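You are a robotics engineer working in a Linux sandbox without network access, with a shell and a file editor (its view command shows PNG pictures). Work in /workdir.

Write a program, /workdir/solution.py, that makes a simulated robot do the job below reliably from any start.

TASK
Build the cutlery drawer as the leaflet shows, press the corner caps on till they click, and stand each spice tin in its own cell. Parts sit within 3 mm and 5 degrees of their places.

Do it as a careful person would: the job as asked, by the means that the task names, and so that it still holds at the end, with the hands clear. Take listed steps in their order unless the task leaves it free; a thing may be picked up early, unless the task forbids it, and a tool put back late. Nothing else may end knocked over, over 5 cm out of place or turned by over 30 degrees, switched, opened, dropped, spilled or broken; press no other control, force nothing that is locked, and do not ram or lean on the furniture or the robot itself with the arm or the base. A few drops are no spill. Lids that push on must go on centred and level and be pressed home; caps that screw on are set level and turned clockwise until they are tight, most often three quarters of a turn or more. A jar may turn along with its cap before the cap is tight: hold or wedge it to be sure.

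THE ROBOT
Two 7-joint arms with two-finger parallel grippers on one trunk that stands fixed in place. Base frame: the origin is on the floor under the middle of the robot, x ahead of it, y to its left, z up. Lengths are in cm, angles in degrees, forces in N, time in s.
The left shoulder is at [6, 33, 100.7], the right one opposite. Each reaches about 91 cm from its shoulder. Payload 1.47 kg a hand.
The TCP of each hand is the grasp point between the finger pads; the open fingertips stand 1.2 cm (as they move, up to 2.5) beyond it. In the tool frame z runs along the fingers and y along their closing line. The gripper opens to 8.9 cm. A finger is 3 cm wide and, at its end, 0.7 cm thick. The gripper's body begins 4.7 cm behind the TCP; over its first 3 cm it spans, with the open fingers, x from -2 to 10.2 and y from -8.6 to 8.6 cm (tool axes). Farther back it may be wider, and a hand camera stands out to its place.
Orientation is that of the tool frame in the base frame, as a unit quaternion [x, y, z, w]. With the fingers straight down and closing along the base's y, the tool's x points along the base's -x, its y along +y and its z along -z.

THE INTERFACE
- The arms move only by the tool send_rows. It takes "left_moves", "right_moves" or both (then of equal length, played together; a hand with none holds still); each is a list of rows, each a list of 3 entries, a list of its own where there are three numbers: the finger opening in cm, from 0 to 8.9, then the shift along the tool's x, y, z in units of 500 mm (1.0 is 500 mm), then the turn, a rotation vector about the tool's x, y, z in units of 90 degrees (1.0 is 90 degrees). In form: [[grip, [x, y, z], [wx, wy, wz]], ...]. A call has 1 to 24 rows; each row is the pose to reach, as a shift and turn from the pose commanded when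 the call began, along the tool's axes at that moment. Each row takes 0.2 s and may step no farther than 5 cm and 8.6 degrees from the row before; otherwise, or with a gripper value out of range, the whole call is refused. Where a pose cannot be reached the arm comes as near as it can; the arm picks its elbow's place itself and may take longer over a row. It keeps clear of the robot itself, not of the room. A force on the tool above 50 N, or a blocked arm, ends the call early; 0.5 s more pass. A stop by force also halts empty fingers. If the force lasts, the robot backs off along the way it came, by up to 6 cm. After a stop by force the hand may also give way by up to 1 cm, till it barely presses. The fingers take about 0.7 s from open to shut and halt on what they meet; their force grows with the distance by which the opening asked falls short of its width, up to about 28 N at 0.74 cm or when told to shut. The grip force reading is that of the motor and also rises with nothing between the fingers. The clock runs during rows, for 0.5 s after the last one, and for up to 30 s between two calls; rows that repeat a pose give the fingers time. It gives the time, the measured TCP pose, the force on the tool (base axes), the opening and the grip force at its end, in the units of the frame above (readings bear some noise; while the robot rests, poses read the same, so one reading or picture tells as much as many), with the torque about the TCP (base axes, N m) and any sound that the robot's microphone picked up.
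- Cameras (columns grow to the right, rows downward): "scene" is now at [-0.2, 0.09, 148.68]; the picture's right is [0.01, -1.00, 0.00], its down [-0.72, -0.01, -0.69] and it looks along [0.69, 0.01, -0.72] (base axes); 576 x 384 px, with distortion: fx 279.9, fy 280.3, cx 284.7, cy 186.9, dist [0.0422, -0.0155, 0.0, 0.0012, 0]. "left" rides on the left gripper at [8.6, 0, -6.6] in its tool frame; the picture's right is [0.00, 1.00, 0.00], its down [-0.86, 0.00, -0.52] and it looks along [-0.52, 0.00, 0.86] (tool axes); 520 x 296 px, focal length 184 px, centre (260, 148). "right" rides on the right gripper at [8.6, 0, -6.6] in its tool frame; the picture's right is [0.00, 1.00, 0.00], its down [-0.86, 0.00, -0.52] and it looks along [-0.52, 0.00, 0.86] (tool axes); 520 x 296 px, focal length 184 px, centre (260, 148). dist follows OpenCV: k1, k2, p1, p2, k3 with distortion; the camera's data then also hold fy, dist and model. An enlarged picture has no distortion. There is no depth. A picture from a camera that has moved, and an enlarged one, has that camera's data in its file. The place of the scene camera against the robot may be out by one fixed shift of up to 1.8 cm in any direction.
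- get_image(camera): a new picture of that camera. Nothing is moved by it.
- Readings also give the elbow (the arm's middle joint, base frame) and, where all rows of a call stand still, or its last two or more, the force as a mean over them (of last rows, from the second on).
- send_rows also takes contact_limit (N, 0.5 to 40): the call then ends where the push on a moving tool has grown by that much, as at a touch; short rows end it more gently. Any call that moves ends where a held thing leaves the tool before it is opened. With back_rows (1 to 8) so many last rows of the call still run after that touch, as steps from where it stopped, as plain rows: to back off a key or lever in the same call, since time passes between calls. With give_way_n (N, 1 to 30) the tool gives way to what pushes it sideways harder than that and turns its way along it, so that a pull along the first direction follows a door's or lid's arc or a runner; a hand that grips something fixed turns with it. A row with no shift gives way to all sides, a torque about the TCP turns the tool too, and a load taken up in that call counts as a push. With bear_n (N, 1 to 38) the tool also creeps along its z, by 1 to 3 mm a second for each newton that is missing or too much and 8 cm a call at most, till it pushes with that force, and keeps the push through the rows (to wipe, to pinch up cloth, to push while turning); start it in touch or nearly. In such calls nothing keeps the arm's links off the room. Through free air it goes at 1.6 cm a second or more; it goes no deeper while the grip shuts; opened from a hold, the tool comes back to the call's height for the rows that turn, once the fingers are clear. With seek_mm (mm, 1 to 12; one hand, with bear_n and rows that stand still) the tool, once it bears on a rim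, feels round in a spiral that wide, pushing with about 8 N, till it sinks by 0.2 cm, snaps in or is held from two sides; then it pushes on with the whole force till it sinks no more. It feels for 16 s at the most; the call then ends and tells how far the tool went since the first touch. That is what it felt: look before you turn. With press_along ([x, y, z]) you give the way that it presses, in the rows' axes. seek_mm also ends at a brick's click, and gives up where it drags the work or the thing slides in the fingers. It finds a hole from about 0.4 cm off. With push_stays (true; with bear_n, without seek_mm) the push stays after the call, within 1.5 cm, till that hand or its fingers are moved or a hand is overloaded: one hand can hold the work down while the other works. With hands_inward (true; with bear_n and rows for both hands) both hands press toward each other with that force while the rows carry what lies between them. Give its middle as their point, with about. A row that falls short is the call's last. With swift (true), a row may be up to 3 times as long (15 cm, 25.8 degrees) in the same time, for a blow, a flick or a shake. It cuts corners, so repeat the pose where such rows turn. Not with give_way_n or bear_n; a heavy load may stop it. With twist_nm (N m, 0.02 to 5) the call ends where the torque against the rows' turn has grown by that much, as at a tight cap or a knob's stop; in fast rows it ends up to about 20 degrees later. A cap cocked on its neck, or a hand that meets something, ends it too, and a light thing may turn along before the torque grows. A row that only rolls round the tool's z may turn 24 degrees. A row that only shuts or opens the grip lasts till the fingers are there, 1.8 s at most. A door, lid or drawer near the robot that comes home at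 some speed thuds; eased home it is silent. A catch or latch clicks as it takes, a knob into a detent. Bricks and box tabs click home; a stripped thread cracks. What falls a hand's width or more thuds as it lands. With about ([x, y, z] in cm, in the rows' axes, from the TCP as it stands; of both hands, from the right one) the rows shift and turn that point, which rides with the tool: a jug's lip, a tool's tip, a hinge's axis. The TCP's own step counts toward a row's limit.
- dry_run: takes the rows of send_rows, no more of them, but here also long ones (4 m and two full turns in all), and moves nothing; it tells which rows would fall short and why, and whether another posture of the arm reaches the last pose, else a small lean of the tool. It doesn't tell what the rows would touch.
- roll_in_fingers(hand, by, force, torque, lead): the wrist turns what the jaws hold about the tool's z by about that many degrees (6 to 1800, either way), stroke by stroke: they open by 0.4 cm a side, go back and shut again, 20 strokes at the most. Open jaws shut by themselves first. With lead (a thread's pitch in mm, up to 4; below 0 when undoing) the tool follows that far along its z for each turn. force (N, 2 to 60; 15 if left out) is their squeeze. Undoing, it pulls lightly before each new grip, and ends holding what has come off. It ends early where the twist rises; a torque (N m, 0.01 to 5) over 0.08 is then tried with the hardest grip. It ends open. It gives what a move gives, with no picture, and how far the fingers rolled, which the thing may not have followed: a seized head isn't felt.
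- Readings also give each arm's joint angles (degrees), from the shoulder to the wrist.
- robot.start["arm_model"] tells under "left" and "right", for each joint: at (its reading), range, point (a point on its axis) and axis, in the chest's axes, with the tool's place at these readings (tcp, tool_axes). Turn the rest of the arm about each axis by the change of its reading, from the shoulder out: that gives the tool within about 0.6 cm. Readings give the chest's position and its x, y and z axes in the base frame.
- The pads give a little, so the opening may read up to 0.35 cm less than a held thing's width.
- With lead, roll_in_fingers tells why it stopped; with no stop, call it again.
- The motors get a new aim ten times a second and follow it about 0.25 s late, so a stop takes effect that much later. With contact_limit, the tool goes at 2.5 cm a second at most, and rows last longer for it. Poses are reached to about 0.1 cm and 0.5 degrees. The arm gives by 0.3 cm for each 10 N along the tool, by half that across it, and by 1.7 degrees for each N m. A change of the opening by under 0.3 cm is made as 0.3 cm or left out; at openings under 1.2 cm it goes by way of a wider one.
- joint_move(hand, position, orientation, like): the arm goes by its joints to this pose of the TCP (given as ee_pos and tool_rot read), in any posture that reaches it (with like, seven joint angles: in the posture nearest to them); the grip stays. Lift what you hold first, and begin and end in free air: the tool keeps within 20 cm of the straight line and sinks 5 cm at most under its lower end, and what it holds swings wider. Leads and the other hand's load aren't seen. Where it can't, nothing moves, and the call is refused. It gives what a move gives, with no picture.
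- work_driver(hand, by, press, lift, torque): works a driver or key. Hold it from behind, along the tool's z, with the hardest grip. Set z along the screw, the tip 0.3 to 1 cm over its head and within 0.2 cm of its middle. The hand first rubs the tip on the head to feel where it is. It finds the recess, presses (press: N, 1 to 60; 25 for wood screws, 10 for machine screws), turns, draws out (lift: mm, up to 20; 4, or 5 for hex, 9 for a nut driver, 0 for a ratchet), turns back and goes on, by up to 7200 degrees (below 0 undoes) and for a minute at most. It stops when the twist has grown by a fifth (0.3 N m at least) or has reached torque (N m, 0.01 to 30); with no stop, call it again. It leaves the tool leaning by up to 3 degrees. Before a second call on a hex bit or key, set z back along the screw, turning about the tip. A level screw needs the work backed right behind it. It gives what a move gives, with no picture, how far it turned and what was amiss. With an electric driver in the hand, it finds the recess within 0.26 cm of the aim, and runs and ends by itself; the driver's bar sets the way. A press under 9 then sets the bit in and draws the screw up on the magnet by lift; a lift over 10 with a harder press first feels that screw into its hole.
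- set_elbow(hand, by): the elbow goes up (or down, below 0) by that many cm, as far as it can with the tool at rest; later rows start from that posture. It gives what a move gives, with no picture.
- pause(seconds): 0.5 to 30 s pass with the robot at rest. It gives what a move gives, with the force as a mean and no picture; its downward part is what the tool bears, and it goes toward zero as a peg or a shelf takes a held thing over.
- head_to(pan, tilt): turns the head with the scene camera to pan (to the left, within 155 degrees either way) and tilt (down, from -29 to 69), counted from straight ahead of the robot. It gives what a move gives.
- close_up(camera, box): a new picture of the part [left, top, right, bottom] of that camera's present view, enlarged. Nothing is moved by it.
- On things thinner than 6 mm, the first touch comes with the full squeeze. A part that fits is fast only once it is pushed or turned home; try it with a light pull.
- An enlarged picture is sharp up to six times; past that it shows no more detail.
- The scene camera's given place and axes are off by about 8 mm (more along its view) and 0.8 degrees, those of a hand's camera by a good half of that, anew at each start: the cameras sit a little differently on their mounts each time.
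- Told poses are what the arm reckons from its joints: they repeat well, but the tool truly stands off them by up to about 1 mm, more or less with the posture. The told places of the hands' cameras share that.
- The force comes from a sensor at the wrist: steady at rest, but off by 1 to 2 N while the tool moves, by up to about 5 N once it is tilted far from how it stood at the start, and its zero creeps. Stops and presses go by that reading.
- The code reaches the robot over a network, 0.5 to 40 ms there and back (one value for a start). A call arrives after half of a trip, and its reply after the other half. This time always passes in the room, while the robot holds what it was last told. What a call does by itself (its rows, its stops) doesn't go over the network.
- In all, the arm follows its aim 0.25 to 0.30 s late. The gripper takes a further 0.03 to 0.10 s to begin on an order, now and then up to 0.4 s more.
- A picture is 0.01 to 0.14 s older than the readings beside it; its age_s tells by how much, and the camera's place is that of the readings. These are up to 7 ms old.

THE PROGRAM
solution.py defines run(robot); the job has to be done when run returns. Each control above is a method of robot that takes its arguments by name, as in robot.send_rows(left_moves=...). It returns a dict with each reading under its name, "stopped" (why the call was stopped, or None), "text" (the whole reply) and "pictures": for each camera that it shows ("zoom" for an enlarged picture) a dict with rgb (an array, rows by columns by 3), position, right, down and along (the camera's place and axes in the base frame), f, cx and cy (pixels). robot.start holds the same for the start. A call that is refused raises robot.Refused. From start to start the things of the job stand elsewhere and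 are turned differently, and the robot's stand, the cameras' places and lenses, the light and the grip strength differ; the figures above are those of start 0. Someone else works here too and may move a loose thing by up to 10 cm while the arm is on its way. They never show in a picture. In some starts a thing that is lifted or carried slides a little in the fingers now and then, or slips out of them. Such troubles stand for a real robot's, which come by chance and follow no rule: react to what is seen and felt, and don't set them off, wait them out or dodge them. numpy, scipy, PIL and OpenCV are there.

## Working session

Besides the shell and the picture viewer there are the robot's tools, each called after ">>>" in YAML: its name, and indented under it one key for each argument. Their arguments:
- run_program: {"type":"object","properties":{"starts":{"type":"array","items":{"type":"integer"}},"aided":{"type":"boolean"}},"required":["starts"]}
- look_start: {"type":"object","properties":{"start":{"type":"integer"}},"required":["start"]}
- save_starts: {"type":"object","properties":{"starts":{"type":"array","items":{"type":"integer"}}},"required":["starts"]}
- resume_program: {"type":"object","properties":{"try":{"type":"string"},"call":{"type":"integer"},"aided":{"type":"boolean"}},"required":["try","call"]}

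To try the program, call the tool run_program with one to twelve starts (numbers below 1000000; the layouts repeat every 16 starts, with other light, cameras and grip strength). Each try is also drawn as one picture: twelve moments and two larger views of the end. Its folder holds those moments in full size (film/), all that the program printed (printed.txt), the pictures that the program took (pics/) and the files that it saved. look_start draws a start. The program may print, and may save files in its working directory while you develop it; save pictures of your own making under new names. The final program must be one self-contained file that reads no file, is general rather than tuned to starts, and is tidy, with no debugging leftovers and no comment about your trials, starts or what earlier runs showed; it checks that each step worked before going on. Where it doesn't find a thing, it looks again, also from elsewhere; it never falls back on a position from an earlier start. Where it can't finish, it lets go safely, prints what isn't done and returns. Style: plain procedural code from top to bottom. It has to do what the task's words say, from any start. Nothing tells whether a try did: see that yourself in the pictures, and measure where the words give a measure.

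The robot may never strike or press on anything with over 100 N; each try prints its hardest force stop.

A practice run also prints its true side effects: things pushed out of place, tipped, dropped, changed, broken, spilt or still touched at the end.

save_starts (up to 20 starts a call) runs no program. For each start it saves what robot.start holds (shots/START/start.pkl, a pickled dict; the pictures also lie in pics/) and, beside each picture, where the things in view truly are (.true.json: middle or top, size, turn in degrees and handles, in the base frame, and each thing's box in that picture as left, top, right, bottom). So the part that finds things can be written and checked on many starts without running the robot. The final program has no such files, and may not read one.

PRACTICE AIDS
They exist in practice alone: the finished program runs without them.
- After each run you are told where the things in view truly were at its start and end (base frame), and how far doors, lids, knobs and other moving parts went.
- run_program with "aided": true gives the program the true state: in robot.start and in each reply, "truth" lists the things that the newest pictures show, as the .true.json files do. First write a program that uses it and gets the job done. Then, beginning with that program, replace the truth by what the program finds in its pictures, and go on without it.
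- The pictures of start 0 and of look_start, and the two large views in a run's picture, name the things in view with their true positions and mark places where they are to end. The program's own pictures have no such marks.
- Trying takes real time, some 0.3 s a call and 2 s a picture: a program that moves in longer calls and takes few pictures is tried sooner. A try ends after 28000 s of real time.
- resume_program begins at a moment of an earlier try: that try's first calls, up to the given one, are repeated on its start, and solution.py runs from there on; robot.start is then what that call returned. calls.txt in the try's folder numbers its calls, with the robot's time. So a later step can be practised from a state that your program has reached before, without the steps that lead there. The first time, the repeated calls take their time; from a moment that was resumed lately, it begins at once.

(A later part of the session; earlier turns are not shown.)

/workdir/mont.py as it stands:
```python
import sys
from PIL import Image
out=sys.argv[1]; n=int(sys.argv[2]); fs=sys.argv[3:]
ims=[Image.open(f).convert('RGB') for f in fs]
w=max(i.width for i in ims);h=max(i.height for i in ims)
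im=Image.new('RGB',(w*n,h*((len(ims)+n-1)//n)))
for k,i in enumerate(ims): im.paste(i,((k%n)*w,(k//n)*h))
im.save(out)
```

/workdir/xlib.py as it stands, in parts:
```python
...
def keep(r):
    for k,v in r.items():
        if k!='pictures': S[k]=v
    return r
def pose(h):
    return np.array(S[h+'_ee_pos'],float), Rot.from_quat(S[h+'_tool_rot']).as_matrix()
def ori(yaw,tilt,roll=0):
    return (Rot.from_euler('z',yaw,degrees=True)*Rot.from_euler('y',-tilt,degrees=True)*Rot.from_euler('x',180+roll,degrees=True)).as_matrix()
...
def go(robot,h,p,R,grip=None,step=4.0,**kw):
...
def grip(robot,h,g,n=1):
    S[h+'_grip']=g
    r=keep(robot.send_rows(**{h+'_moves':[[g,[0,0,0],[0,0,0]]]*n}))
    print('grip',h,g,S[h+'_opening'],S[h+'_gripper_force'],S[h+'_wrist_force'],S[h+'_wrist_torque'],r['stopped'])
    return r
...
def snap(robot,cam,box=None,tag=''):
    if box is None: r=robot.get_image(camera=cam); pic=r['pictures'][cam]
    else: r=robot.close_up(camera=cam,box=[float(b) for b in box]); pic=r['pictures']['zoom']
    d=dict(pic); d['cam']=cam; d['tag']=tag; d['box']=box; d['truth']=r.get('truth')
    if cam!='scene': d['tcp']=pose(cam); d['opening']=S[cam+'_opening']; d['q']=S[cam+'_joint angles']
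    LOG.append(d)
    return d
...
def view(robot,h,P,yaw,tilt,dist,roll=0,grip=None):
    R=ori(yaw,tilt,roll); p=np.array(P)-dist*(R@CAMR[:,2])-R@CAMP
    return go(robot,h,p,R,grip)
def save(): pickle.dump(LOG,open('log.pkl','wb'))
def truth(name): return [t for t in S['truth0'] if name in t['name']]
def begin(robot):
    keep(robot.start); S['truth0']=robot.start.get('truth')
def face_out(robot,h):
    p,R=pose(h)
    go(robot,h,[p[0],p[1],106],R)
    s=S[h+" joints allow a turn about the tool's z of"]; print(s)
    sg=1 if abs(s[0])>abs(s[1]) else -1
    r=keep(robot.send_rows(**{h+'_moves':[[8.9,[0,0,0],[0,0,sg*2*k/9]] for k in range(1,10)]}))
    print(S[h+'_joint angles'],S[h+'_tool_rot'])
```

>>> run_program:
  starts: [2]
  aided: true

```text
start 2: the program ran to its end; ended at 42 s after 25 calls; force stops 0; side effects: none; picture: runs/004_start2/film.png
truly, at the start (base frame, cm): drawer floor middle [68.3, -1.5, 76.5], turned -90.0 degrees; corner post middle [54.9, 36.2, 77.4], turned -82.0 degrees; corner post middle [61.9, 36.8, 77.4], turned -87.0 degrees; corner post middle [74.8, 37.2, 77.4], turned -84.0 degrees; corner post middle [80.3, 36.8, 77.4], turned -111.0 degrees; long drawer wall middle [69.5, 20.2, 77.4], turned 0.0 degrees; short drawer wall middle [69.5, 28.2, 77.4], turned 0.0 degrees; long drawer wall middle [69.5, 24.2, 77.4], turned 0.0 degrees; short drawer wall middle [69.5, 32.2, 77.4], turned 0.0 degrees; oak cross rail middle [69.5, -22.2, 77.4], turned 0.0 degrees; oak divider middle [69.5, -26.2, 77.4], turned 0.0 degrees; oak divider middle [69.5, -30.2, 77.4], turned 0.0 degrees; oak divider middle [69.5, -34.2, 77.4], turned 0.0 degrees; paprika tin middle [75.2, -41.3, 78.0], turned -94.0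 degrees; turmeric tin middle [56.5, -44.5, 78.0], turned -106.0 degrees; basil tin middle [88.3, -36.1, 78.0], turned -73.0 degrees
truly, at the end (base frame, cm): drawer floor middle [64.1, -1.5, 76.5], turned -81.0 degrees; corner post middle [54.9, 36.2, 77.4], turned -82.0 degrees; corner post middle [61.9, 36.8, 77.4], turned -87.0 degrees; corner post middle [74.8, 37.2, 77.4], turned -84.0 degrees; corner post middle [80.3, 36.8, 77.4], turned -111.0 degrees; long drawer wall middle [69.5, 20.2, 77.4], turned 0.0 degrees; short drawer wall middle [69.5, 28.2, 77.4], turned 0.0 degrees; long drawer wall middle [69.5, 24.2, 77.4], turned 0.0 degrees; short drawer wall middle [69.5, 32.2, 77.4], turned 0.0 degrees; oak cross rail middle [69.5, -22.2, 77.4], turned 0.0 degrees; oak divider middle [69.5, -26.2, 77.4], turned 0.0 degrees; oak divider middle [69.5, -30.2, 77.4], turned 0.0 degrees; oak divider middle [69.5, -34.2, 77.4], turned 0.0 degrees; paprika tin middle [75.2, -41.3, 78.0], turned -94.0 degrees; turmeric tin middle [56.5, -44.5, 78.0], turned -106.0 degrees; pepper tin middle [66.7, -43.3, 78.0], turned -98.0 degrees
go left [ 33.16  62.43 106.  ] err [0.   0.   0.02] [0. 0. 0.] None [-55.6, -15.5, 7.2, 117.5, 2.0, 77.9, 130.9] [0.2, 0.2, -0.3] 0.8
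[360.0, -50.0]
[-32.3, -15.7, -12.9, 117.4, -3.7, 78.1, -44.3] [1.0, -0.003, -0.002, 0.0]
go left [ 50  30 100] err [0.21 0.06 0.12] [-0.04 -0.15  0.23] None [-17.7, -21.5, 20.5, 138.2, 9.4, 42.2, -2.8] [-0.2, -0.8, 0.8] 5.8
go right [ 51.71 -18.29 106.  ] err [-0.05  0.02  0.02] [ 0.11 -0.11  0.  ] None [-62.7, 28.9, 98.8, 100.2, -28.7, 85.1, -140.1] [0.4, -0.2, -0.1] 6.8
[360.0, -60.0]
[-58.0, 0.1, 76.1, 101.6, -0.3, 78.4, 18.4] [1.0, -0.002, 0.001, 0.002]
go right [ 50 -30 100] err [ 0.03 -0.09  0.03] [0.05 0.08 0.36] None [-46.9, -29.8, 46.0, 137.0, 30.0, 47.4, -18.8] [0.0, -0.3, -0.2] 10.4
go left [52 10 96] err [0.14 0.08 0.02] [ 0.23 -0.   -0.11] None [-8.7, 11.3, 38.0, 106.9, -7.9, 64.5, 32.1] [0.4, 0.0, 0.2] 12.2
go right [51.96 -8.29 98.51] err [ 0.11 -0.03  0.17] [ 0.39 -0.34 -0.06] None [-16.2, 32.3, 16.7, 121.1, 93.7, 101.1, -151.8] [0.6, -0.4, 0.1] 16.1
go left [52 10 96] err [0.04 0.02 0.04] [-0.    0.16  0.49] None [-3.4, 10.4, 32.1, 107.1, -6.0, 64.3, 121.3] [-0.4, 0.0, 0.0] 19.3
grip left 6.0 5.97 0.0 [0.2, -0.1, 0.0] [0.0, 0.03, 0.0] None
go left [50 25 98] err [ 0.02 -0.04 -0.11] [-0.22 -0.1  -0.13] None [-9.1, -12.4, 19.1, 130.2, 3.1, 51.5, 8.1] [0.4, -0.7, 0.6] 23.7
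go right [ 50 -25  98] err [0.   0.   0.05] [-0.03  0.02  0.34] None [-38.6, -17.3, 46.1, 129.7, 13.9, 53.2, -0.4] [0.3, -0.1, -0.1] 27.6
both None [([55.84, 13.53, 83.93], [-0.3, 0.0, -0.1], 2.96), ([55.8, -16.47, 83.87], [0.1, 0.1, -0.1], 3.0)]
both None [([55.79, 13.42, 78.82], [0.1, 0.2, 0.1], 2.96), ([55.79, -16.54, 78.86], [-0.1, 0.1, 0.0], 3.0)]
both None [([55.79, 13.46, 78.84], [-0.4, -2.0, 0.1], 0.8), ([55.8, -16.5, 78.84], [-0.2, 0.0, 0.0], 0.8)]
both None [([55.8, 13.46, 78.84], [-0.8, -2.3, 1.8], 0.8), ([55.8, -16.5, 78.84], [-1.2, -0.5, 2.5], 0.8)]
both None [([53.89, 13.0, 78.84], [2.8, -2.1, 0.1], 0.8), ([55.27, -16.99, 78.83], [0.7, 2.5, 2.1], 0.8)]
both None [([51.44, 12.12, 78.82], [3.1, -1.5, 0.1], 0.8), ([54.59, -17.7, 78.8], [0.5, 3.6, 2.3], 0.8)]
both None [([49.44, 11.36, 78.78], [3.2, -0.9, 0.1], 0.8), ([54.09, -18.29, 78.82], [-0.4, 2.6, 3.0], 0.8)]
both None [([49.22, 11.34, 78.67], [0.1, 0.1, 0.2], 2.96), ([54.08, -18.29, 78.81], [0.2, 0.1, 0.1], 2.96)]
both None [([49.19, 11.23, 90.73], [-0.1, 0.1, -0.1], 2.96), ([54.14, -18.37, 90.67], [0.1, -0.2, 0.2], 2.96)]
```

```bash
cd /workdir; d=$(ls -d runs/* | tail -1); python3 mont.py m1.png 2 $(ls $d/pics/*.png | tail -4)
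```

```text
(no output)
```

View /workdir/m1.png

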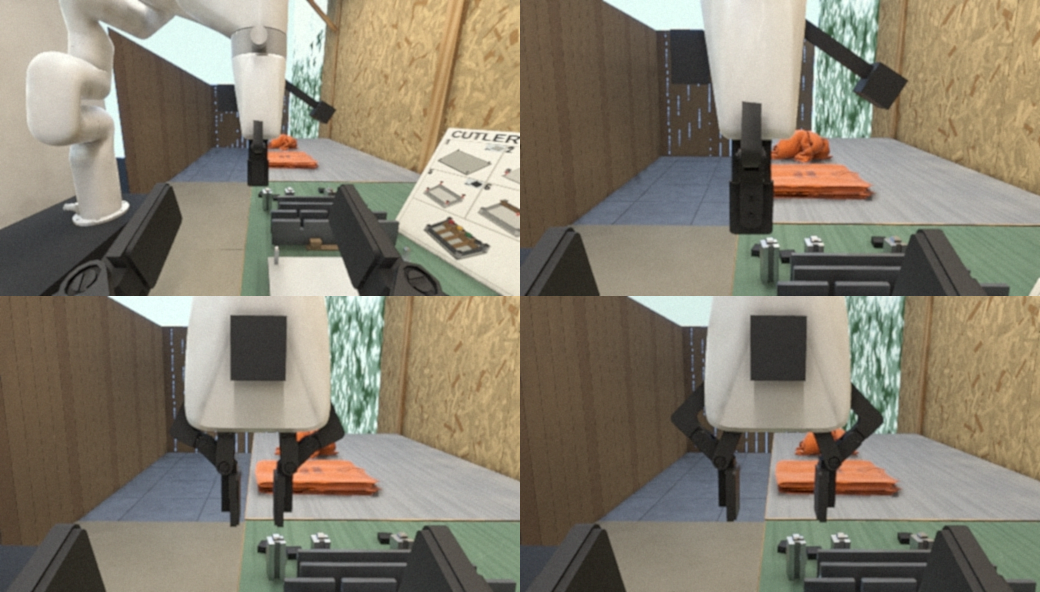

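```bash
cd /workdir
cat > x3.py <<'E'
def run(robot):
    begin(robot)
    try: main(robot)
    finally: save()
def main(robot):
    for h,sg in (('left',1),('right',-1)):
        face_out(robot,h)
        go(robot,h,[50,sg*40,102],ori(0,10))
    F=truth('drawer floor')[0]; c=np.array(F['centre']); c[2]=75.3
    snap(robot,'scene',tag='scene')
    for h,sg in (('left',1),('right',-1)):
        for yaw,tilt,roll,dist in ((0,31,0,27),(30,20,0,28),(0,8,0,28),(-30,45,0,26),(-45,25,0,30),(-90,40,0,28),(-110,25,0,28),(-90,15,0,28),(-60,30,-15,27),(0,30,15,27)):
            view(robot,h,c,yaw*sg,tilt,dist,roll*sg,grip=2.6)
            a=pose(h); keep(robot.pause(seconds=0.5)); b=pose(h); print('   settle',np.round(b[0]-a[0],2))
            snap(robot,h,tag='cal')
        view(robot,h,c+[3,0,0],0,31,18)
        view(robot,h,c+[3,0,0],0,31,18)
        view(robot,h,c+[3,0,0],0,31,18)
        snap(robot,h,[130,148,390,296],tag='finger')
        snap(robot,h,[195,160,325,234],tag='finger')
        grip(robot,h,8.9); snap(robot,h,[130,148,390,296],tag='finger')
        for x in (60,72,86):
            view(robot,h,[x,sg*34,74],0,31,27); snap(robot,h,tag='survey')
        go(robot,h,[50,sg*40,102],ori(0,10))
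E
cat xlib.py x3.py > solution.py
```

```text
(no output)
```

>>> run_program:
  starts: [2,4,11]
  aided: true

```text
start 2: the program ran to its end; ended at 101 s after 95 calls; force stops 0; side effects: none; picture: runs/005_start2/film.png
truly, at the start (base frame, cm): drawer floor middle [68.3, -1.5, 76.5], turned -90.0 degrees; corner post middle [54.9, 36.2, 77.4], turned -82.0 degrees; corner post middle [61.9, 36.8, 77.4], turned -87.0 degrees; corner post middle [74.8, 37.2, 77.4], turned -84.0 degrees; corner post middle [80.3, 36.8, 77.4], turned -111.0 degrees; long drawer wall middle [69.5, 20.2, 77.4], turned 0.0 degrees; short drawer wall middle [69.5, 28.2, 77.4], turned 0.0 degrees; long drawer wall middle [69.5, 24.2, 77.4], turned 0.0 degrees; short drawer wall middle [69.5, 32.2, 77.4], turned 0.0 degrees; oak cross rail middle [69.5, -22.2, 77.4], turned 0.0 degrees; oak divider middle [69.5, -26.2, 77.4], turned 0.0 degrees; oak divider middle [69.5, -30.2, 77.4], turned 0.0 degrees; oak divider middle [69.5, -34.2, 77.4], turned 0.0 degrees; paprika tin middle [75.2, -41.3, 78.0], turned -94.0 degrees; turmeric tin middle [56.5, -44.5, 78.0], turned -106.0 degrees; basil tin middle [88.3, -36.1, 78.0], turned -73.0 degrees
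truly, at the end (base frame, cm): drawer floor middle [68.3, -1.5, 76.5], turned -90.0 degrees; corner post middle [54.9, 36.2, 77.4], turned -82.0 degrees; corner post middle [61.9, 36.8, 77.4], turned -87.0 degrees; corner post middle [74.8, 37.2, 77.4], turned -84.0 degrees; corner post middle [80.3, 36.8, 77.4], turned -111.0 degrees; long drawer wall middle [69.5, 20.2, 77.4], turned 0.0 degrees; short drawer wall middle [69.5, 28.2, 77.4], turned 0.0 degrees; long drawer wall middle [69.5, 24.2, 77.4], turned 0.0 degrees; short drawer wall middle [69.5, 32.2, 77.4], turned 0.0 degrees; oak cross rail middle [69.5, -22.2, 77.4], turned 0.0 degrees; oak divider middle [69.5, -26.2, 77.4], turned 0.0 degrees; oak divider middle [69.5, -30.2, 77.4], turned 0.0 degrees; oak divider middle [69.5, -34.2, 77.4], turned 0.0 degrees; paprika tin middle [75.2, -41.3, 78.0], turned -94.0 degrees; turmeric tin middle [56.5, -44.5, 78.0], turned -106.0 degrees; basil tin middle [88.3, -36.1, 78.0], turned -73.0 degrees
46 93.29] err [ 0.04  0.09 -0.09] [ 0.01 -0.14 -0.11] None [-139.5, -61.9, 137.7, 37.3, 34.1, 81.1, 16.7] [0.2, -0.1, 0.2] 65.8
   settle [0.   0.01 0.04]
go right [61.62 -5.31 89.72] err [-0.02 -0.03  0.07] [-0.15  0.17 -0.05] None [-140.5, -20.8, 174.7, 114.4, 96.5, -2.0, -91.9] [-0.1, -0.5, -0.2] 69.1
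   settle [0.   0.02 0.  ]
go right [66.94 -2.8  95.46] err [ 0.04  0.02 -0.04] [-0.   -0.03  0.19] None [-130.4, -29.7, 148.7, 91.2, 35.1, 43.5, -42.1] [0.3, -0.4, 0.0] 71.7
   settle [-0.02  0.01  0.03]
go right [68.26 -8.22 92.31] err [ 0.   -0.04  0.06] [ 0.05 -0.21  0.1 ] None [-146.4, -41.7, 144.8, 78.9, 66.2, 75.1, -108.5] [0.5, -0.3, -0.2] 74.8
   settle [-0.02  0.03  0.  ]
go right [68.98 -3.47 93.47] err [ 0.04 -0.08 -0.14] [-0.37  0.37 -0.14] None [-150.6, -58.9, 144.5, 41.1, 53.9, 92.2, -103.3] [0.2, -0.2, -0.1] 77.2
   settle [-0.04  0.1   0.06]
go right [68.26 -0.4  93.56] err [ 0.02 -0.13 -0.05] [ 0.27 -0.18  0.14] None [-135.5, -53.4, 135.3, 55.2, 50.0, 80.4, -83.6] [0.2, 0.0, 0.0] 80.2
   settle [0.01 0.   0.01]
go right [70.26 -6.56 91.74] err [0.02 0.13 0.12] [-0.16  0.27  0.3 ] None [-143.7, -48.2, 140.7, 69.2, 63.8, 75.8, -76.0] [0.3, -0.3, -0.3] 83.5
   settle [ 0.   -0.01 -0.03]
go right [64.91  2.81 91.73] err [-0.04 -0.07  0.03] [-0.08 -0.56 -0.21] None [-95.4, -66.5, 104.1, 79.9, 39.9, 56.1, 23.0] [-0.1, -0.2, 0.5] 87.3
   settle [ 0.    0.05 -0.07]
go right [67.33 -1.46 83.16] err [ 0.    0.06 -0.02] [ 0.06  0.26 -0.22] None [-101.9, -60.4, 119.7, 94.4, 58.6, 31.4, -0.1] [0.1, -0.3, 0.0] 89.6
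go right [67.33 -1.46 83.16] err [-0.01 -0.02 -0.01] [-0.06 -0.21  0.22] None [-101.8, -60.1, 120.0, 94.9, 59.0, 30.4, -1.1] [0.0, -0.2, 0.0] 90.5
go right [67.33 -1.46 83.16] err [ 0.02 -0.03  0.01] [-0.05  0.26 -0.25] None [-101.9, -60.4, 119.7, 94.4, 58.6, 31.4, -0.1] [0.2, -0.2, 0.2] 91.2
grip right 8.9 8.85 0.0 [-0.1, -0.2, 0.1] [0.02, -0.01, 0.04] None
go right [ 56.03 -33.96  90.86] err [ 0.03 -0.04 -0.1 ] [ 0.05 -0.21  0.25] None [-81.9, -18.0, 84.9, 140.3, 57.9, 16.7, -45.2] [0.2, 0.0, -0.2] 94.7
go right [ 68.03 -33.96  90.86] err [ 0.03  0.   -0.07] [-0.05  0.26 -0.25] None [-123.4, -33.2, 118.5, 113.9, 61.4, 28.2, -42.6] [0.2, -0.2, 0.2] 96.0
go right [ 82.03 -33.96  90.86] err [-0.05  0.02  0.14] [-0.03  0.15  0.11] None [-146.5, -55.9, 125.7, 74.7, 61.6, 43.7, -31.4] [0.3, -0.1, 0.7] 97.4
go right [ 50 -40 102] err [ 0.   -0.15 -0.26] [ 0.22 -0.33  0.13] None [-81.3, -31.4, 59.4, 123.9, 34.1, 66.7, -35.9] [0.1, 0.0, 0.0] 100.5

start 4: the program ran to its end; ended at 103 s after 95 calls; force stops 0; side effects: none; picture: runs/005_start4/film.png
truly, at the start (base frame, cm): drawer floor middle [66.4, -0.8, 76.5], turned -84.0 degrees; corner post middle [53.7, 30.9, 77.4], turned -54.0 degrees; corner post middle [54.0, 36.7, 77.4], turned -86.0 degrees; corner post middle [72.3, 37.5, 77.4], turned -93.0 degrees; corner post middle [92.4, 29.8, 77.4], turned -123.0 degrees; long drawer wall middle [69.5, 20.2, 77.4], turned 0.0 degrees; short drawer wall middle [69.5, 28.2, 77.4], turned 0.0 degrees; long drawer wall middle [69.5, 24.2, 77.4], turned 0.0 degrees; short drawer wall middle [69.5, 32.2, 77.4], turned 0.0 degrees; oak cross rail middle [69.5, -22.2, 77.4], turned 0.0 degrees; oak divider middle [69.5, -26.2, 77.4], turned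 0.0 degrees; oak divider middle [69.5, -30.2, 77.4], turned 0.0 degrees; oak divider middle [69.5, -34.2, 77.4], turned 0.0 degrees; paprika tin middle [74.3, -41.2, 78.0], turned -88.0 degrees; turmeric tin middle [58.4, -41.7, 78.0], turned -107.0 degrees; basil tin middle [90.7, -39.8, 78.0], turned -99.0 degrees
truly, at the end (base frame, cm): drawer floor middle [66.4, -0.8, 76.5], turned -84.0 degrees; corner post middle [53.7, 30.9, 77.4], turned -54.0 degrees; corner post middle [54.0, 36.7, 77.4], turned -86.0 degrees; corner post middle [72.3, 37.5, 77.4], turned -93.0 degrees; corner post middle [92.4, 29.8, 77.4], turned -123.0 degrees; long drawer wall middle [69.5, 20.2, 77.4], turned 0.0 degrees; short drawer wall middle [69.5, 28.2, 77.4], turned 0.0 degrees; long drawer wall middle [69.5, 24.2, 77.4], turned 0.0 degrees; short drawer wall middle [69.5, 32.2, 77.4], turned 0.0 degrees; oak cross rail middle [69.5, -22.2, 77.4], turned 0.0 degrees; oak divider middle [69.5, -26.2, 77.4], turned 0.0 degrees; oak divider middle [69.5, -30.2, 77.4], turned 0.0 degrees; oak divider middle [69.5, -34.2, 77.4], turned 0.0 degrees; paprika tin middle [74.3, -41.2, 78.0], turned -88.0 degrees; turmeric tin middle [58.4, -41.7, 78.0], turned -107.0 degrees; basil tin middle [90.7, -39.8, 78.0], turned -99.0 degrees
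ttle [0.01 0.   0.01]
go right [69.72 -0.76 93.29] err [-0.01 -0.02 -0.11] [-0.11  0.55 -0.12] None [24.1, 50.7, 8.2, 49.8, -10.5, 73.5, 31.5] [-0.1, -0.7, -0.2] 66.7
   settle [-0.03  0.    0.05]
go right [59.72 -4.61 89.72] err [ 0.16 -0.11  0.02] [ 0.11 -0.4  -0.01] None [28.3, 17.8, -6.6, 130.2, -28.0, -14.9, 22.9] [1.1, -0.8, 0.6] 69.7
   settle [-0.07  0.14 -0.04]
go right [65.04 -2.1  95.46] err [-0.02 -0.03 -0.02] [0.06 0.11 0.22] None [-13.7, 31.6, 47.3, 96.6, -22.7, 38.3, -5.9] [0.3, -0.2, 0.1] 72.1
   settle [ 0.02  0.02 -0.02]
go right [66.36 -7.52 92.31] err [ 0.   -0.06  0.1 ] [-0.05 -0.01  0.26] None [-35.0, 56.9, 68.7, 88.6, -16.4, 50.9, -67.2] [0.2, 0.1, 0.2] 75.1
   settle [ 0.   -0.01 -0.03]
go right [67.08 -2.77 93.47] err [-0.03  0.06  0.07] [0.02 0.21 0.15] None [-8.8, 60.6, 60.2, 55.4, -24.8, 79.1, -76.5] [-0.1, -0.2, -0.2] 78.3
   settle [ 0.   -0.01 -0.02]
go right [66.36  0.3  93.56] err [ 0.06 -0.05 -0.03] [ 0.36 -0.08 -0.01] None [-4.3, 52.7, 53.0, 64.2, -28.2, 70.1, -50.6] [0.0, -0.2, -0.5] 81.4
   settle [-0.01  0.   -0.01]
go right [68.36 -5.86 91.74] err [-0.06  0.09 -0.02] [-0.06 -0.32  0.13] None [-24.2, 53.8, 59.8, 80.6, -16.1, 53.2, -39.6] [0.2, 0.2, -0.1] 84.0
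   settle [ 0.05 -0.08  0.04]
go right [63.01  3.51 91.73] err [-0.11  0.14  0.01] [-0.25 -0.04  0.03] None [31.5, 36.2, 13.8, 81.8, -47.0, 59.9, 69.5] [-0.1, -0.3, 0.7] 88.6
   settle [ 0.02 -0.01  0.  ]
go right [65.43 -0.76 83.16] err [-0.02  0.17 -0.05] [-0.05  0.15 -0.25] None [18.4, 36.5, 14.0, 98.3, -54.0, 27.8, 72.9] [0.1, -0.2, 0.5] 91.5
go right [65.43 -0.76 83.16] err [ 0.07 -0.17 -0.04] [-0.06  0.15  0.22] None [17.9, 36.4, 14.0, 98.7, -54.1, 27.2, 72.2] [-0.2, 0.0, 0.5] 93.0
go right [65.43 -0.76 83.16] err [-0.02 -0.04  0.06] [-0.06  0.15  0.22] None [18.0, 36.2, 14.1, 98.8, -54.0, 27.4, 72.2] [0.0, -0.1, 0.6] 93.8
grip right 8.9 8.88 0.0 [0.1, -0.1, 0.8] [0.02, 0.07, -0.01] None
go right [ 56.03 -33.96  90.86] err [-0.04  0.02 -0.19] [ 0.22 -0.21  0.06] None [-17.0, -3.2, 17.0, 145.3, 9.0, 6.6, -8.4] [0.2, 0.2, 0.5] 97.5
go right [ 68.03 -33.96  90.86] err [ 0.03 -0.09 -0.04] [ 0.14 -0.1  -0.08] None [-13.9, 17.1, 12.6, 119.1, -9.5, 13.2, 5.9] [0.2, -0.2, 0.8] 99.0
go right [ 82.03 -33.96  90.86] err [ 0.    0.02 -0.06] [ 0.03  0.04 -0.11] None [-9.5, 42.5, 11.7, 78.9, -13.1, 28.6, 6.8] [-0.1, 0.1, 0.3] 100.6
go right [ 50 -40 102] err [ 0.   -0.08  0.1 ] [-0.35 -0.21  0.08] None [-23.1, -14.2, 12.1, 125.3, 5.5, 58.7, -13.7] [-0.4, -0.2, 0.3] 103.1

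start 11: the program ran to its end; ended at 102 s after 95 calls; force stops 0; side effects: none; picture: runs/005_start11/film.png
truly, at the start (base frame, cm): drawer floor middle [66.6, 0.4, 76.5], turned -96.0 degrees; corner post middle [55.3, 36.1, 77.4], turned -56.0 degrees; corner post middle [64.0, 37.9, 77.4], turned -117.0 degrees; corner post middle [76.6, 38.4, 77.4], turned -82.0 degrees; corner post middle [85.5, 38.7, 77.4], turned -65.0 degrees; long drawer wall middle [69.5, 20.2, 77.4], turned 0.0 degrees; short drawer wall middle [69.5, 28.2, 77.4], turned 0.0 degrees; long drawer wall middle [69.5, 24.2, 77.4], turned 0.0 degrees; short drawer wall middle [69.5, 32.2, 77.4], turned 0.0 degrees; oak cross rail middle [69.5, -22.2, 77.4], turned 0.0 degrees; oak divider middle [69.5, -26.2, 77.4], turned 0.0 degrees; oak divider middle [69.5, -30.2, 77.4], turned 0.0 degrees; oak divider middle [69.5, -34.2, 77.4], turned 0.0 degrees; paprika tin middle [73.5, -46.1, 78.0], turned -83.0 degrees; turmeric tin middle [56.2, -40.7, 78.0], turned -108.0 degrees; basil tin middle [89.6, -41.4, 78.0], turned -91.0 degrees
truly, at the end (base frame, cm): drawer floor middle [66.6, 0.4, 76.5], turned -96.0 degrees; corner post middle [55.3, 36.1, 77.4], turned -56.0 degrees; corner post middle [64.0, 37.9, 77.4], turned -117.0 degrees; corner post middle [76.6, 38.4, 77.4], turned -82.0 degrees; corner post middle [85.5, 38.7, 77.4], turned -65.0 degrees; long drawer wall middle [69.5, 20.2, 77.4], turned 0.0 degrees; short drawer wall middle [69.5, 28.2, 77.4], turned 0.0 degrees; long drawer wall middle [69.5, 24.2, 77.4], turned 0.0 degrees; short drawer wall middle [69.5, 32.2, 77.4], turned 0.0 degrees; oak cross rail middle [69.5, -22.2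, 77.4], turned 0.0 degrees; oak divider middle [69.5, -26.2, 77.4], turned 0.0 degrees; oak divider middle [69.5, -30.2, 77.4], turned 0.0 degrees; oak divider middle [69.5, -34.2, 77.4], turned 0.0 degrees; paprika tin middle [73.5, -46.1, 78.0], turned -83.0 degrees; turmeric tin middle [56.2, -40.7, 78.0], turned -108.0 degrees; basil tin middle [89.6, -41.4, 78.0], turned -91.0 degrees
.3, 62.1, 69.0] [0.2, -0.3, 0.3] 65.0
   settle [ 0.01 -0.01  0.  ]
go right [69.92  0.44 93.29] err [-0.02 -0.05 -0.07] [0.09 0.2  0.35] None [28.5, 52.9, 0.4, 45.6, -4.1, 74.6, 29.3] [0.3, 0.1, 0.0] 67.8
   settle [-0.01  0.03  0.02]
go right [59.92 -3.41 89.72] err [0.05 0.02 0.03] [ 0.19 -0.12 -0.08] None [29.0, 18.5, -4.1, 129.5, -18.2, -13.7, 15.4] [0.4, -0.1, 0.3] 71.0
   settle [-0.03  0.04  0.01]
go right [65.24 -0.9  95.46] err [ 0.02  0.03 -0.01] [-0.1   0.2   0.17] None [-5.3, 30.0, 38.6, 94.7, -16.4, 37.9, -8.7] [0.2, -0.4, 0.0] 73.6
   settle [0.   0.01 0.01]
go right [66.56 -6.32 92.31] err [ 0.02 -0.09 -0.03] [ 0.2  -0.26  0.25] None [-31.0, 53.3, 63.4, 87.8, -9.3, 49.3, -71.0] [0.0, 0.0, 0.1] 76.8
   settle [-0.01  0.02  0.  ]
go right [67.28 -1.57 93.47] err [0.01 0.06 0.02] [ 0.11  0.07 -0.3 ] None [-4.9, 59.5, 54.3, 52.8, -20.1, 78.5, -77.7] [0.2, 0.1, 0.0] 79.5
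   settle [-0.02  0.   -0.01]
go right [66.56  1.5  93.56] err [0.03 0.04 0.  ] [-0.38 -0.01  0.08] None [1.3, 52.4, 46.6, 59.9, -24.0, 71.2, -52.1] [-0.3, 0.2, 0.6] 82.0
   settle [ 0.01 -0.01 -0.01]
go right [68.56 -4.66 91.74] err [-0.   -0.03 -0.  ] [-0.06 -0.04  0.11] None [-19.5, 51.3, 53.9, 78.9, -9.9, 52.8, -42.3] [0.9, -0.1, -0.3] 84.8
   settle [ 0.01 -0.05  0.04]
go right [63.21  4.71 91.73] err [-0.06  0.07 -0.03] [ 0.28  0.16 -0.09] None [37.4, 37.4, 6.4, 79.2, -41.7, 58.6, 67.2] [-0.1, -0.2, 0.1] 88.8
   settle [ 0.01 -0.02  0.02]
go right [65.63  0.44 83.16] err [-0.01 -0.04  0.01] [-0.08 -0.1  -0.14] None [26.9, 36.7, 4.9, 97.3, -46.1, 25.5, 68.8] [0.3, 0.2, 0.0] 91.3
go right [65.63  0.44 83.16] err [-0.02 -0.02  0.01] [-0.11 -0.1  -0.03] None [26.9, 36.7, 4.9, 97.3, -46.1, 25.5, 68.8] [0.1, 0.0, -0.2] 92.1
go right [65.63  0.44 83.16] err [0.07 0.05 0.  ] [-0.22 -0.1  -0.06] None [26.9, 36.9, 5.0, 97.0, -45.9, 25.7, 68.7] [0.0, -0.4, 0.0] 92.9
grip right 8.9 8.9 0.1 [0.0, -0.5, 0.0] [0.07, 0.01, 0.02] None
go right [ 56.03 -33.96  90.86] err [-0.01 -0.06  0.  ] [0.08 0.26 0.14] None [-6.5, -3.2, 5.9, 144.8, 5.7, 7.7, -6.1] [0.1, -0.1, 0.2] 97.1
go right [ 68.03 -33.96  90.86] err [ 0.18 -0.04  0.02] [0.08 0.15 0.14] None [-8.3, 17.0, 7.2, 118.7, -4.2, 13.5, 1.8] [0.3, 0.1, 0.4] 98.5
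go right [ 82.03 -33.96  90.86] err [-0.05 -0.04  0.04] [0.08 0.15 0.14] None [-5.0, 41.8, 5.5, 79.1, -5.4, 28.4, 2.0] [0.7, -0.4, 0.7] 100.0
go right [ 50 -40 102] err [-0.14  0.17 -0.3 ] [-0.31 -0.44 -0.37] None [-13.9, -14.4, 4.1, 126.6, 2.9, 57.4, -10.9] [0.5, -0.4, -0.3] 102.4
```

```bash
cd /workdir; ls runs
```

```text
002_start3
003_start2
004_start2
005_start11
005_start2
005_start4
```

```bash
cd /workdir
cat > v0.py <<'E'
import numpy as np, cv2, pickle
from scipy.spatial.transform import Rotation as Rot
from scipy.optimize import least_squares
def camera(pic,d):
    R=np.array([pic['right'],pic['down'],pic['along']]).T
    return np.array(pic['position'])+R@d[:3], R@Rot.from_rotvec(d[3:6],degrees=True).as_matrix()
def project(pic,d,P):
    c,R=camera(pic,d); q=(np.asarray(P)-c)@R
    return q[...,:2]/np.maximum(q[...,2:],0.5)*pic['f']+[pic['cx']-.5,pic['cy']-.5]
def back(pic,d,uv,z):
    c,R=camera(pic,d); r=R@np.array([(uv[0]-pic['cx']+.5)/pic['f'],(uv[1]-pic['cy']+.5)/pic['f'],1]); return c+r*(z-c[2])/r[2]
def rz(a): return Rot.from_euler('z',a,degrees=True).as_matrix()
def sample(segs,sp,m=0.1):
    P=[];T=[]
    for a,b in segs:
        a=np.array(a,float);b=np.array(b,float);L=np.linalg.norm(b-a);n=max(2,int(L/sp))
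        for s in np.linspace(m,L-m,n): P.append(a+(b-a)*s/L);T.append((b-a)/L)
    return np.array(P),np.array(T)
def loop(pts): return [(pts[i],pts[(i+1)%len(pts)]) for i in range(len(pts))]
def rect(a,b,z,x=0,y=0): return loop([(x-a,y-b,z),(x+a,y-b,z),(x+a,y+b,z),(x-a,y+b,z)])
def seek(pic,d,P,T,reach,white=False):
    im=pic['rgb'].astype(np.float32)
    uv=project(pic,d,P); t=project(pic,d,P+0.01*T)-uv; t/=np.linalg.norm(t,axis=1)[:,None]; n=np.c_[-t[:,1],t[:,0]]
    s=np.arange(-reach-1,reach+1.01,0.5); prof=0
    for k in (-1,0,1):
        g=(uv[:,None]+k*t[:,None]+s[None,:,None]*n[:,None]).astype(np.float32)
        prof=prof+cv2.remap(im,g[...,0],g[...,1],cv2.INTER_CUBIC,borderMode=cv2.BORDER_REPLICATE)/3
    G=prof[:,3:]-prof[:,:-3]; sm=(s[3:]+s[:-3])/2
    G=-G[...,0] if white else np.linalg.norm(G,axis=2)
    k=np.clip(G.argmax(1),1,len(sm)-2); i=np.arange(len(P)); a,b,c=G[i,k-1],G[i,k],G[i,k+1]
    off=sm[k]+0.25*(a-c)/np.minimum(a-2*b+c,-1e-6)
    H,W=im.shape[:2]
    ok=(b>15)&(b>=a)&(b>=c)&(uv[:,0]>3)&(uv[:,0]<W-4)&(uv[:,1]>3)&(uv[:,1]<H-4)
    return uv+off[:,None]*n,n,ok
def calib(pics,f0,fitf=False,verbose=True):
    P0,T0=sample(rect(14,16.5,0),0.5,0.5); N0=np.c_[T0[:,1],-T0[:,0],0*T0[:,0]]
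    x=np.r_[np.zeros(6),f0,0,0]
    for reach in (12,6,3,2,2):
        obs=[]
        for p in pics:
            Q=rz(x[9]); obs.append(seek(p,x[:6],x[6:9]+P0@Q.T,T0@Q.T,reach,True))
        def res(x,split=False):
            out=[]
            for p,(uv,n,ok) in zip(pics,obs):
                q=dict(p); q['f']=p['f']*(1+x[11]*fitf/100)
                out.append(((project(q,x[:6],x[6:9]+P0[ok]@rz(x[9]).T)-uv[ok])*n[ok]).sum(1)+x[10])
            return out if split else np.concatenate(out)
        x=least_squares(res,x,loss='cauchy',f_scale=reach/6).x
    if verbose:
        print(np.round(x,3))
        for p,(uv,n,ok) in zip(pics,obs):
            r=lambda y:((project(p,x[:6],y[:3]+P0[ok]@Rot.from_euler('zyx',y[3:],degrees=True).as_matrix().T)-uv[ok])*n[ok]).sum(1)+x[10]
            y=least_squares(r,np.r_[x[6:10],0,0],loss='cauchy',f_scale=.2).x
            print('     ',np.round(y-np.r_[x[6:10],0,0],3),ok.sum(),np.round(np.median(abs(r(y))),2))
    return x
if __name__=='__main__':
    np.set_printoptions(suppress=True,linewidth=150)
    out={}
    for s,f0 in ((2,[68.3,-1.5,75.3,0]),(4,[66.4,-.8,75.3,6]),(11,[66.6,.4,75.3,-6])):
        L=pickle.load(open(f'runs/005_start{s}/log.pkl','rb'))
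        for h in ('left','right'):
            pics=[p for p in L if p['cam']==h and p['tag']=='cal']
            print(s,h); x=calib(pics,f0,verbose=(s==4)); out[s,h]=x
            if s!=4: print(np.round(x,3))
            print(np.round(calib(pics,f0,True,False),3),'f')
            print(np.round(calib([pics[i] for i in (1,2,3,5,7)],f0,False,False),3),'5 views')
    pickle.dump(out,open('cal005.pkl','wb'))
E
python3 v0.py
```

```text
2 left
[ 0.123 -0.183 -0.227  0.158  0.191 -0.33  68.16  -1.554 75.73   0.445 -0.137  0.   ]
[ 0.12  -0.188 -0.309  0.148  0.194 -0.331 68.161 -1.554 75.712  0.447 -0.297  0.53 ] f
[ 0.119 -0.171 -0.217  0.185  0.189 -0.298 68.163 -1.553 75.752  0.419 -0.273  0.   ] 5 views
2 right
[ 0.239  0.176  0.537 -0.303  0.147 -0.171 68.275 -1.499 75.613  0.32  -0.084  0.   ]
[ 0.233  0.165  0.402 -0.317  0.159 -0.17  68.278 -1.502 75.59   0.315 -0.429  0.937] f
[ 0.229  0.185  0.553 -0.285  0.156 -0.064 68.272 -1.501 75.596  0.222 -0.089  0.   ] 5 views
4 left
[-0.016  0.4   -1.417  0.121 -0.181  0.481 66.402 -0.646 75.673  5.817  0.02   0.   ]
      [-0.013  0.001 -0.019  0.011  0.028  0.076] 205 0.07
      [ 0.014 -0.006 -0.03   0.013 -0.004  0.038] 210 0.05
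      [ 0.     0.    -0.016  0.014  0.079  0.075] 210 0.07
      [ 0.013  0.002 -0.008  0.014  0.072  0.011] 192 0.04
      [-0.002 -0.014  0.007  0.014  0.024  0.03 ] 215 0.04
      [ 0.012  0.004  0.024 -0.006  0.083 -0.107] 208 0.08
      [ 0.018 -0.011  0.016 -0.039  0.069  0.047] 208 0.05
      [ 0.008  0.009 -0.002 -0.011  0.121  0.047] 206 0.06
      [ 0.007  0.009  0.032 -0.001  0.047 -0.045] 205 0.04
      [ 0.012 -0.038 -0.013  0.024  0.033  0.137] 206 0.09
[-0.015  0.394 -1.537  0.113 -0.184  0.489 66.404 -0.645 75.651  5.808 -0.235  0.764] f
[-0.015  0.408 -1.457  0.12  -0.189  0.501 66.403 -0.636 75.684  5.799  0.089  0.   ] 5 views
4 right
[-0.159 -0.268 -0.227  0.098  0.465 -0.247 66.382 -0.776 75.559  5.857  0.038  0.   ]
      [-0.021 -0.022  0.014 -0.006  0.018  0.071] 211 0.07
      [ 0.006  0.008  0.021 -0.002 -0.015  0.079] 206 0.05
      [ 0.02  -0.007  0.004  0.015  0.021  0.036] 215 0.06
      [ 0.002 -0.018 -0.011  0.003  0.041  0.085] 207 0.07
      [-0.012  0.005  0.01  -0.016 -0.057  0.02 ] 212 0.03
      [-0.006 -0.007 -0.003  0.01  -0.028  0.131] 207 0.08
      [ 0.011  0.008 -0.012  0.016  0.018 -0.031] 206 0.06
      [ 0.005  0.011 -0.015 -0.011 -0.023 -0.053] 212 0.08
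      [-0.021 -0.009 -0.007 -0.001 -0.022  0.062] 208 0.05
      [ 0.004 -0.013  0.009  0.011  0.044 -0.054] 208 0.05
[-0.158 -0.274 -0.388  0.087  0.462 -0.248 66.383 -0.776 75.528  5.856 -0.319  1.059] f
[-0.175 -0.271 -0.195  0.102  0.497 -0.321 66.392 -0.771 75.537  5.934  0.003  0.   ] 5 views
11 left
[ 0.002  0.63  -0.349 -0.157 -0.355 -0.086 66.529  0.443 75.722 -6.212 -0.192  0.   ]
[ 0.002  0.629 -0.344 -0.158 -0.356 -0.085 66.529  0.443 75.723 -6.213 -0.182 -0.033] f
[ 0.016  0.642 -0.414 -0.159 -0.371 -0.125 66.517  0.447 75.71  -6.184  0.109  0.   ] 5 views
11 right
[ 0.107 -0.37  -0.285  0.048 -0.269  0.477 66.576  0.372 75.622 -6.347  0.033  0.   ]
[ 0.105 -0.382 -0.482  0.026 -0.263  0.476 66.578  0.371 75.582 -6.348 -0.359  1.262] f
[ 0.099 -0.378 -0.282  0.038 -0.267  0.474 66.58   0.376 75.627 -6.336 -0.018  0.   ] 5 views
```

```bash
cd /workdir
cat > g1.py <<'E'
from v0 import *
np.set_printoptions(suppress=True,linewidth=150)
C=pickle.load(open('cal005.pkl','rb')); L=pickle.load(open('runs/003_start2/log.pkl','rb'))
names='107 109 111 112 115 116 118 121 123 124 125 128 129 130 132 135 137 139 143 145 146 147 150 151 152 155 156 157'.split()
D=dict(zip(names,L))
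def rec(n,o,a,b,ra,rb,s,grid=1.0,gain=1.0):
    p=D[n]; d=C[2,p['cam']][:6]
    A,B=np.meshgrid(np.arange(ra[0],ra[1],1/s),np.arange(rb[1],rb[0],-1/s))
    uv=project(p,d,np.array(o)+A[...,None]*np.array(a)+B[...,None]*np.array(b)).astype(np.float32)
    im=cv2.remap(p['rgb'],uv[...,0],uv[...,1],cv2.INTER_CUBIC); im=(255*(im/255.)**(1/gain)).astype(np.uint8)
    for u in np.arange(np.ceil(ra[0]),ra[1],grid):
        for v in np.arange(np.ceil(rb[0]),rb[1],grid):
            cv2.circle(im,(int(round((u-ra[0])*s)),int(round((rb[1]-v)*s))),1,(255,0,0),-1)
        if u==int(u): cv2.putText(im,'%g'%u,(int((u-ra[0])*s)-4,10),0,.35,(255,0,255))
    for v in np.arange(np.ceil(rb[0]),rb[1],1): cv2.putText(im,'%g'%v,(0,int((rb[1]-v)*s)+4),0,.35,(255,0,255))
    return im
def stack(rows):
    rows=[np.hstack([np.pad(i,((0,max(j.shape[0] for j in r)-i.shape[0]),(0,4),(0,0))) for i in r]) for r in rows]
    W=max(r.shape[1] for r in rows); return np.vstack([np.pad(r,((0,4),(0,W-r.shape[1]),(0,0))) for r in rows])
X=[1,0,0];Y=[0,1,0];Z=[0,0,1]
if __name__=='__main__':
  im=stack([[rec('130',[69.4,19.8,74.5],X,Z,(-1.5,16),(-.5,6.8),44,gain=1.5),rec('125',[69.4,26.2,80.5],X,Y,(-1.5,16),(-3,3),44)],
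   [rec('152',[69.5,-21.8,74.4],X,Z,(-1.5,16),(-.5,6.8),44),rec('157',[69.5,-34.6,74.4],X,Z,(-1.5,16),(-.5,6.8),44,gain=1.5)],
   [rec('112',[54.8,36.2,80.1],rz(8)@X,rz(8)@Y,(-2,2),(-2,2),90,.5),rec('116',[54.8,36.2,74.1]+rz(8)@[.6,0,0],rz(8)@Y,Z,(-2,2),(3.5,7.5),90,.5),rec('118',[58,42,75.3],X,Y,(-2.5,2.5),(-2,2),90,.5,1.6),rec('137',[55.6+.4,13.35,75.7],Y,Z,(-2,2),(-.2,3.8),90,.5)]])
  cv2.imwrite('m1.png',im[...,::-1])
E
python3 g1.py
```

```text
(no output)
```

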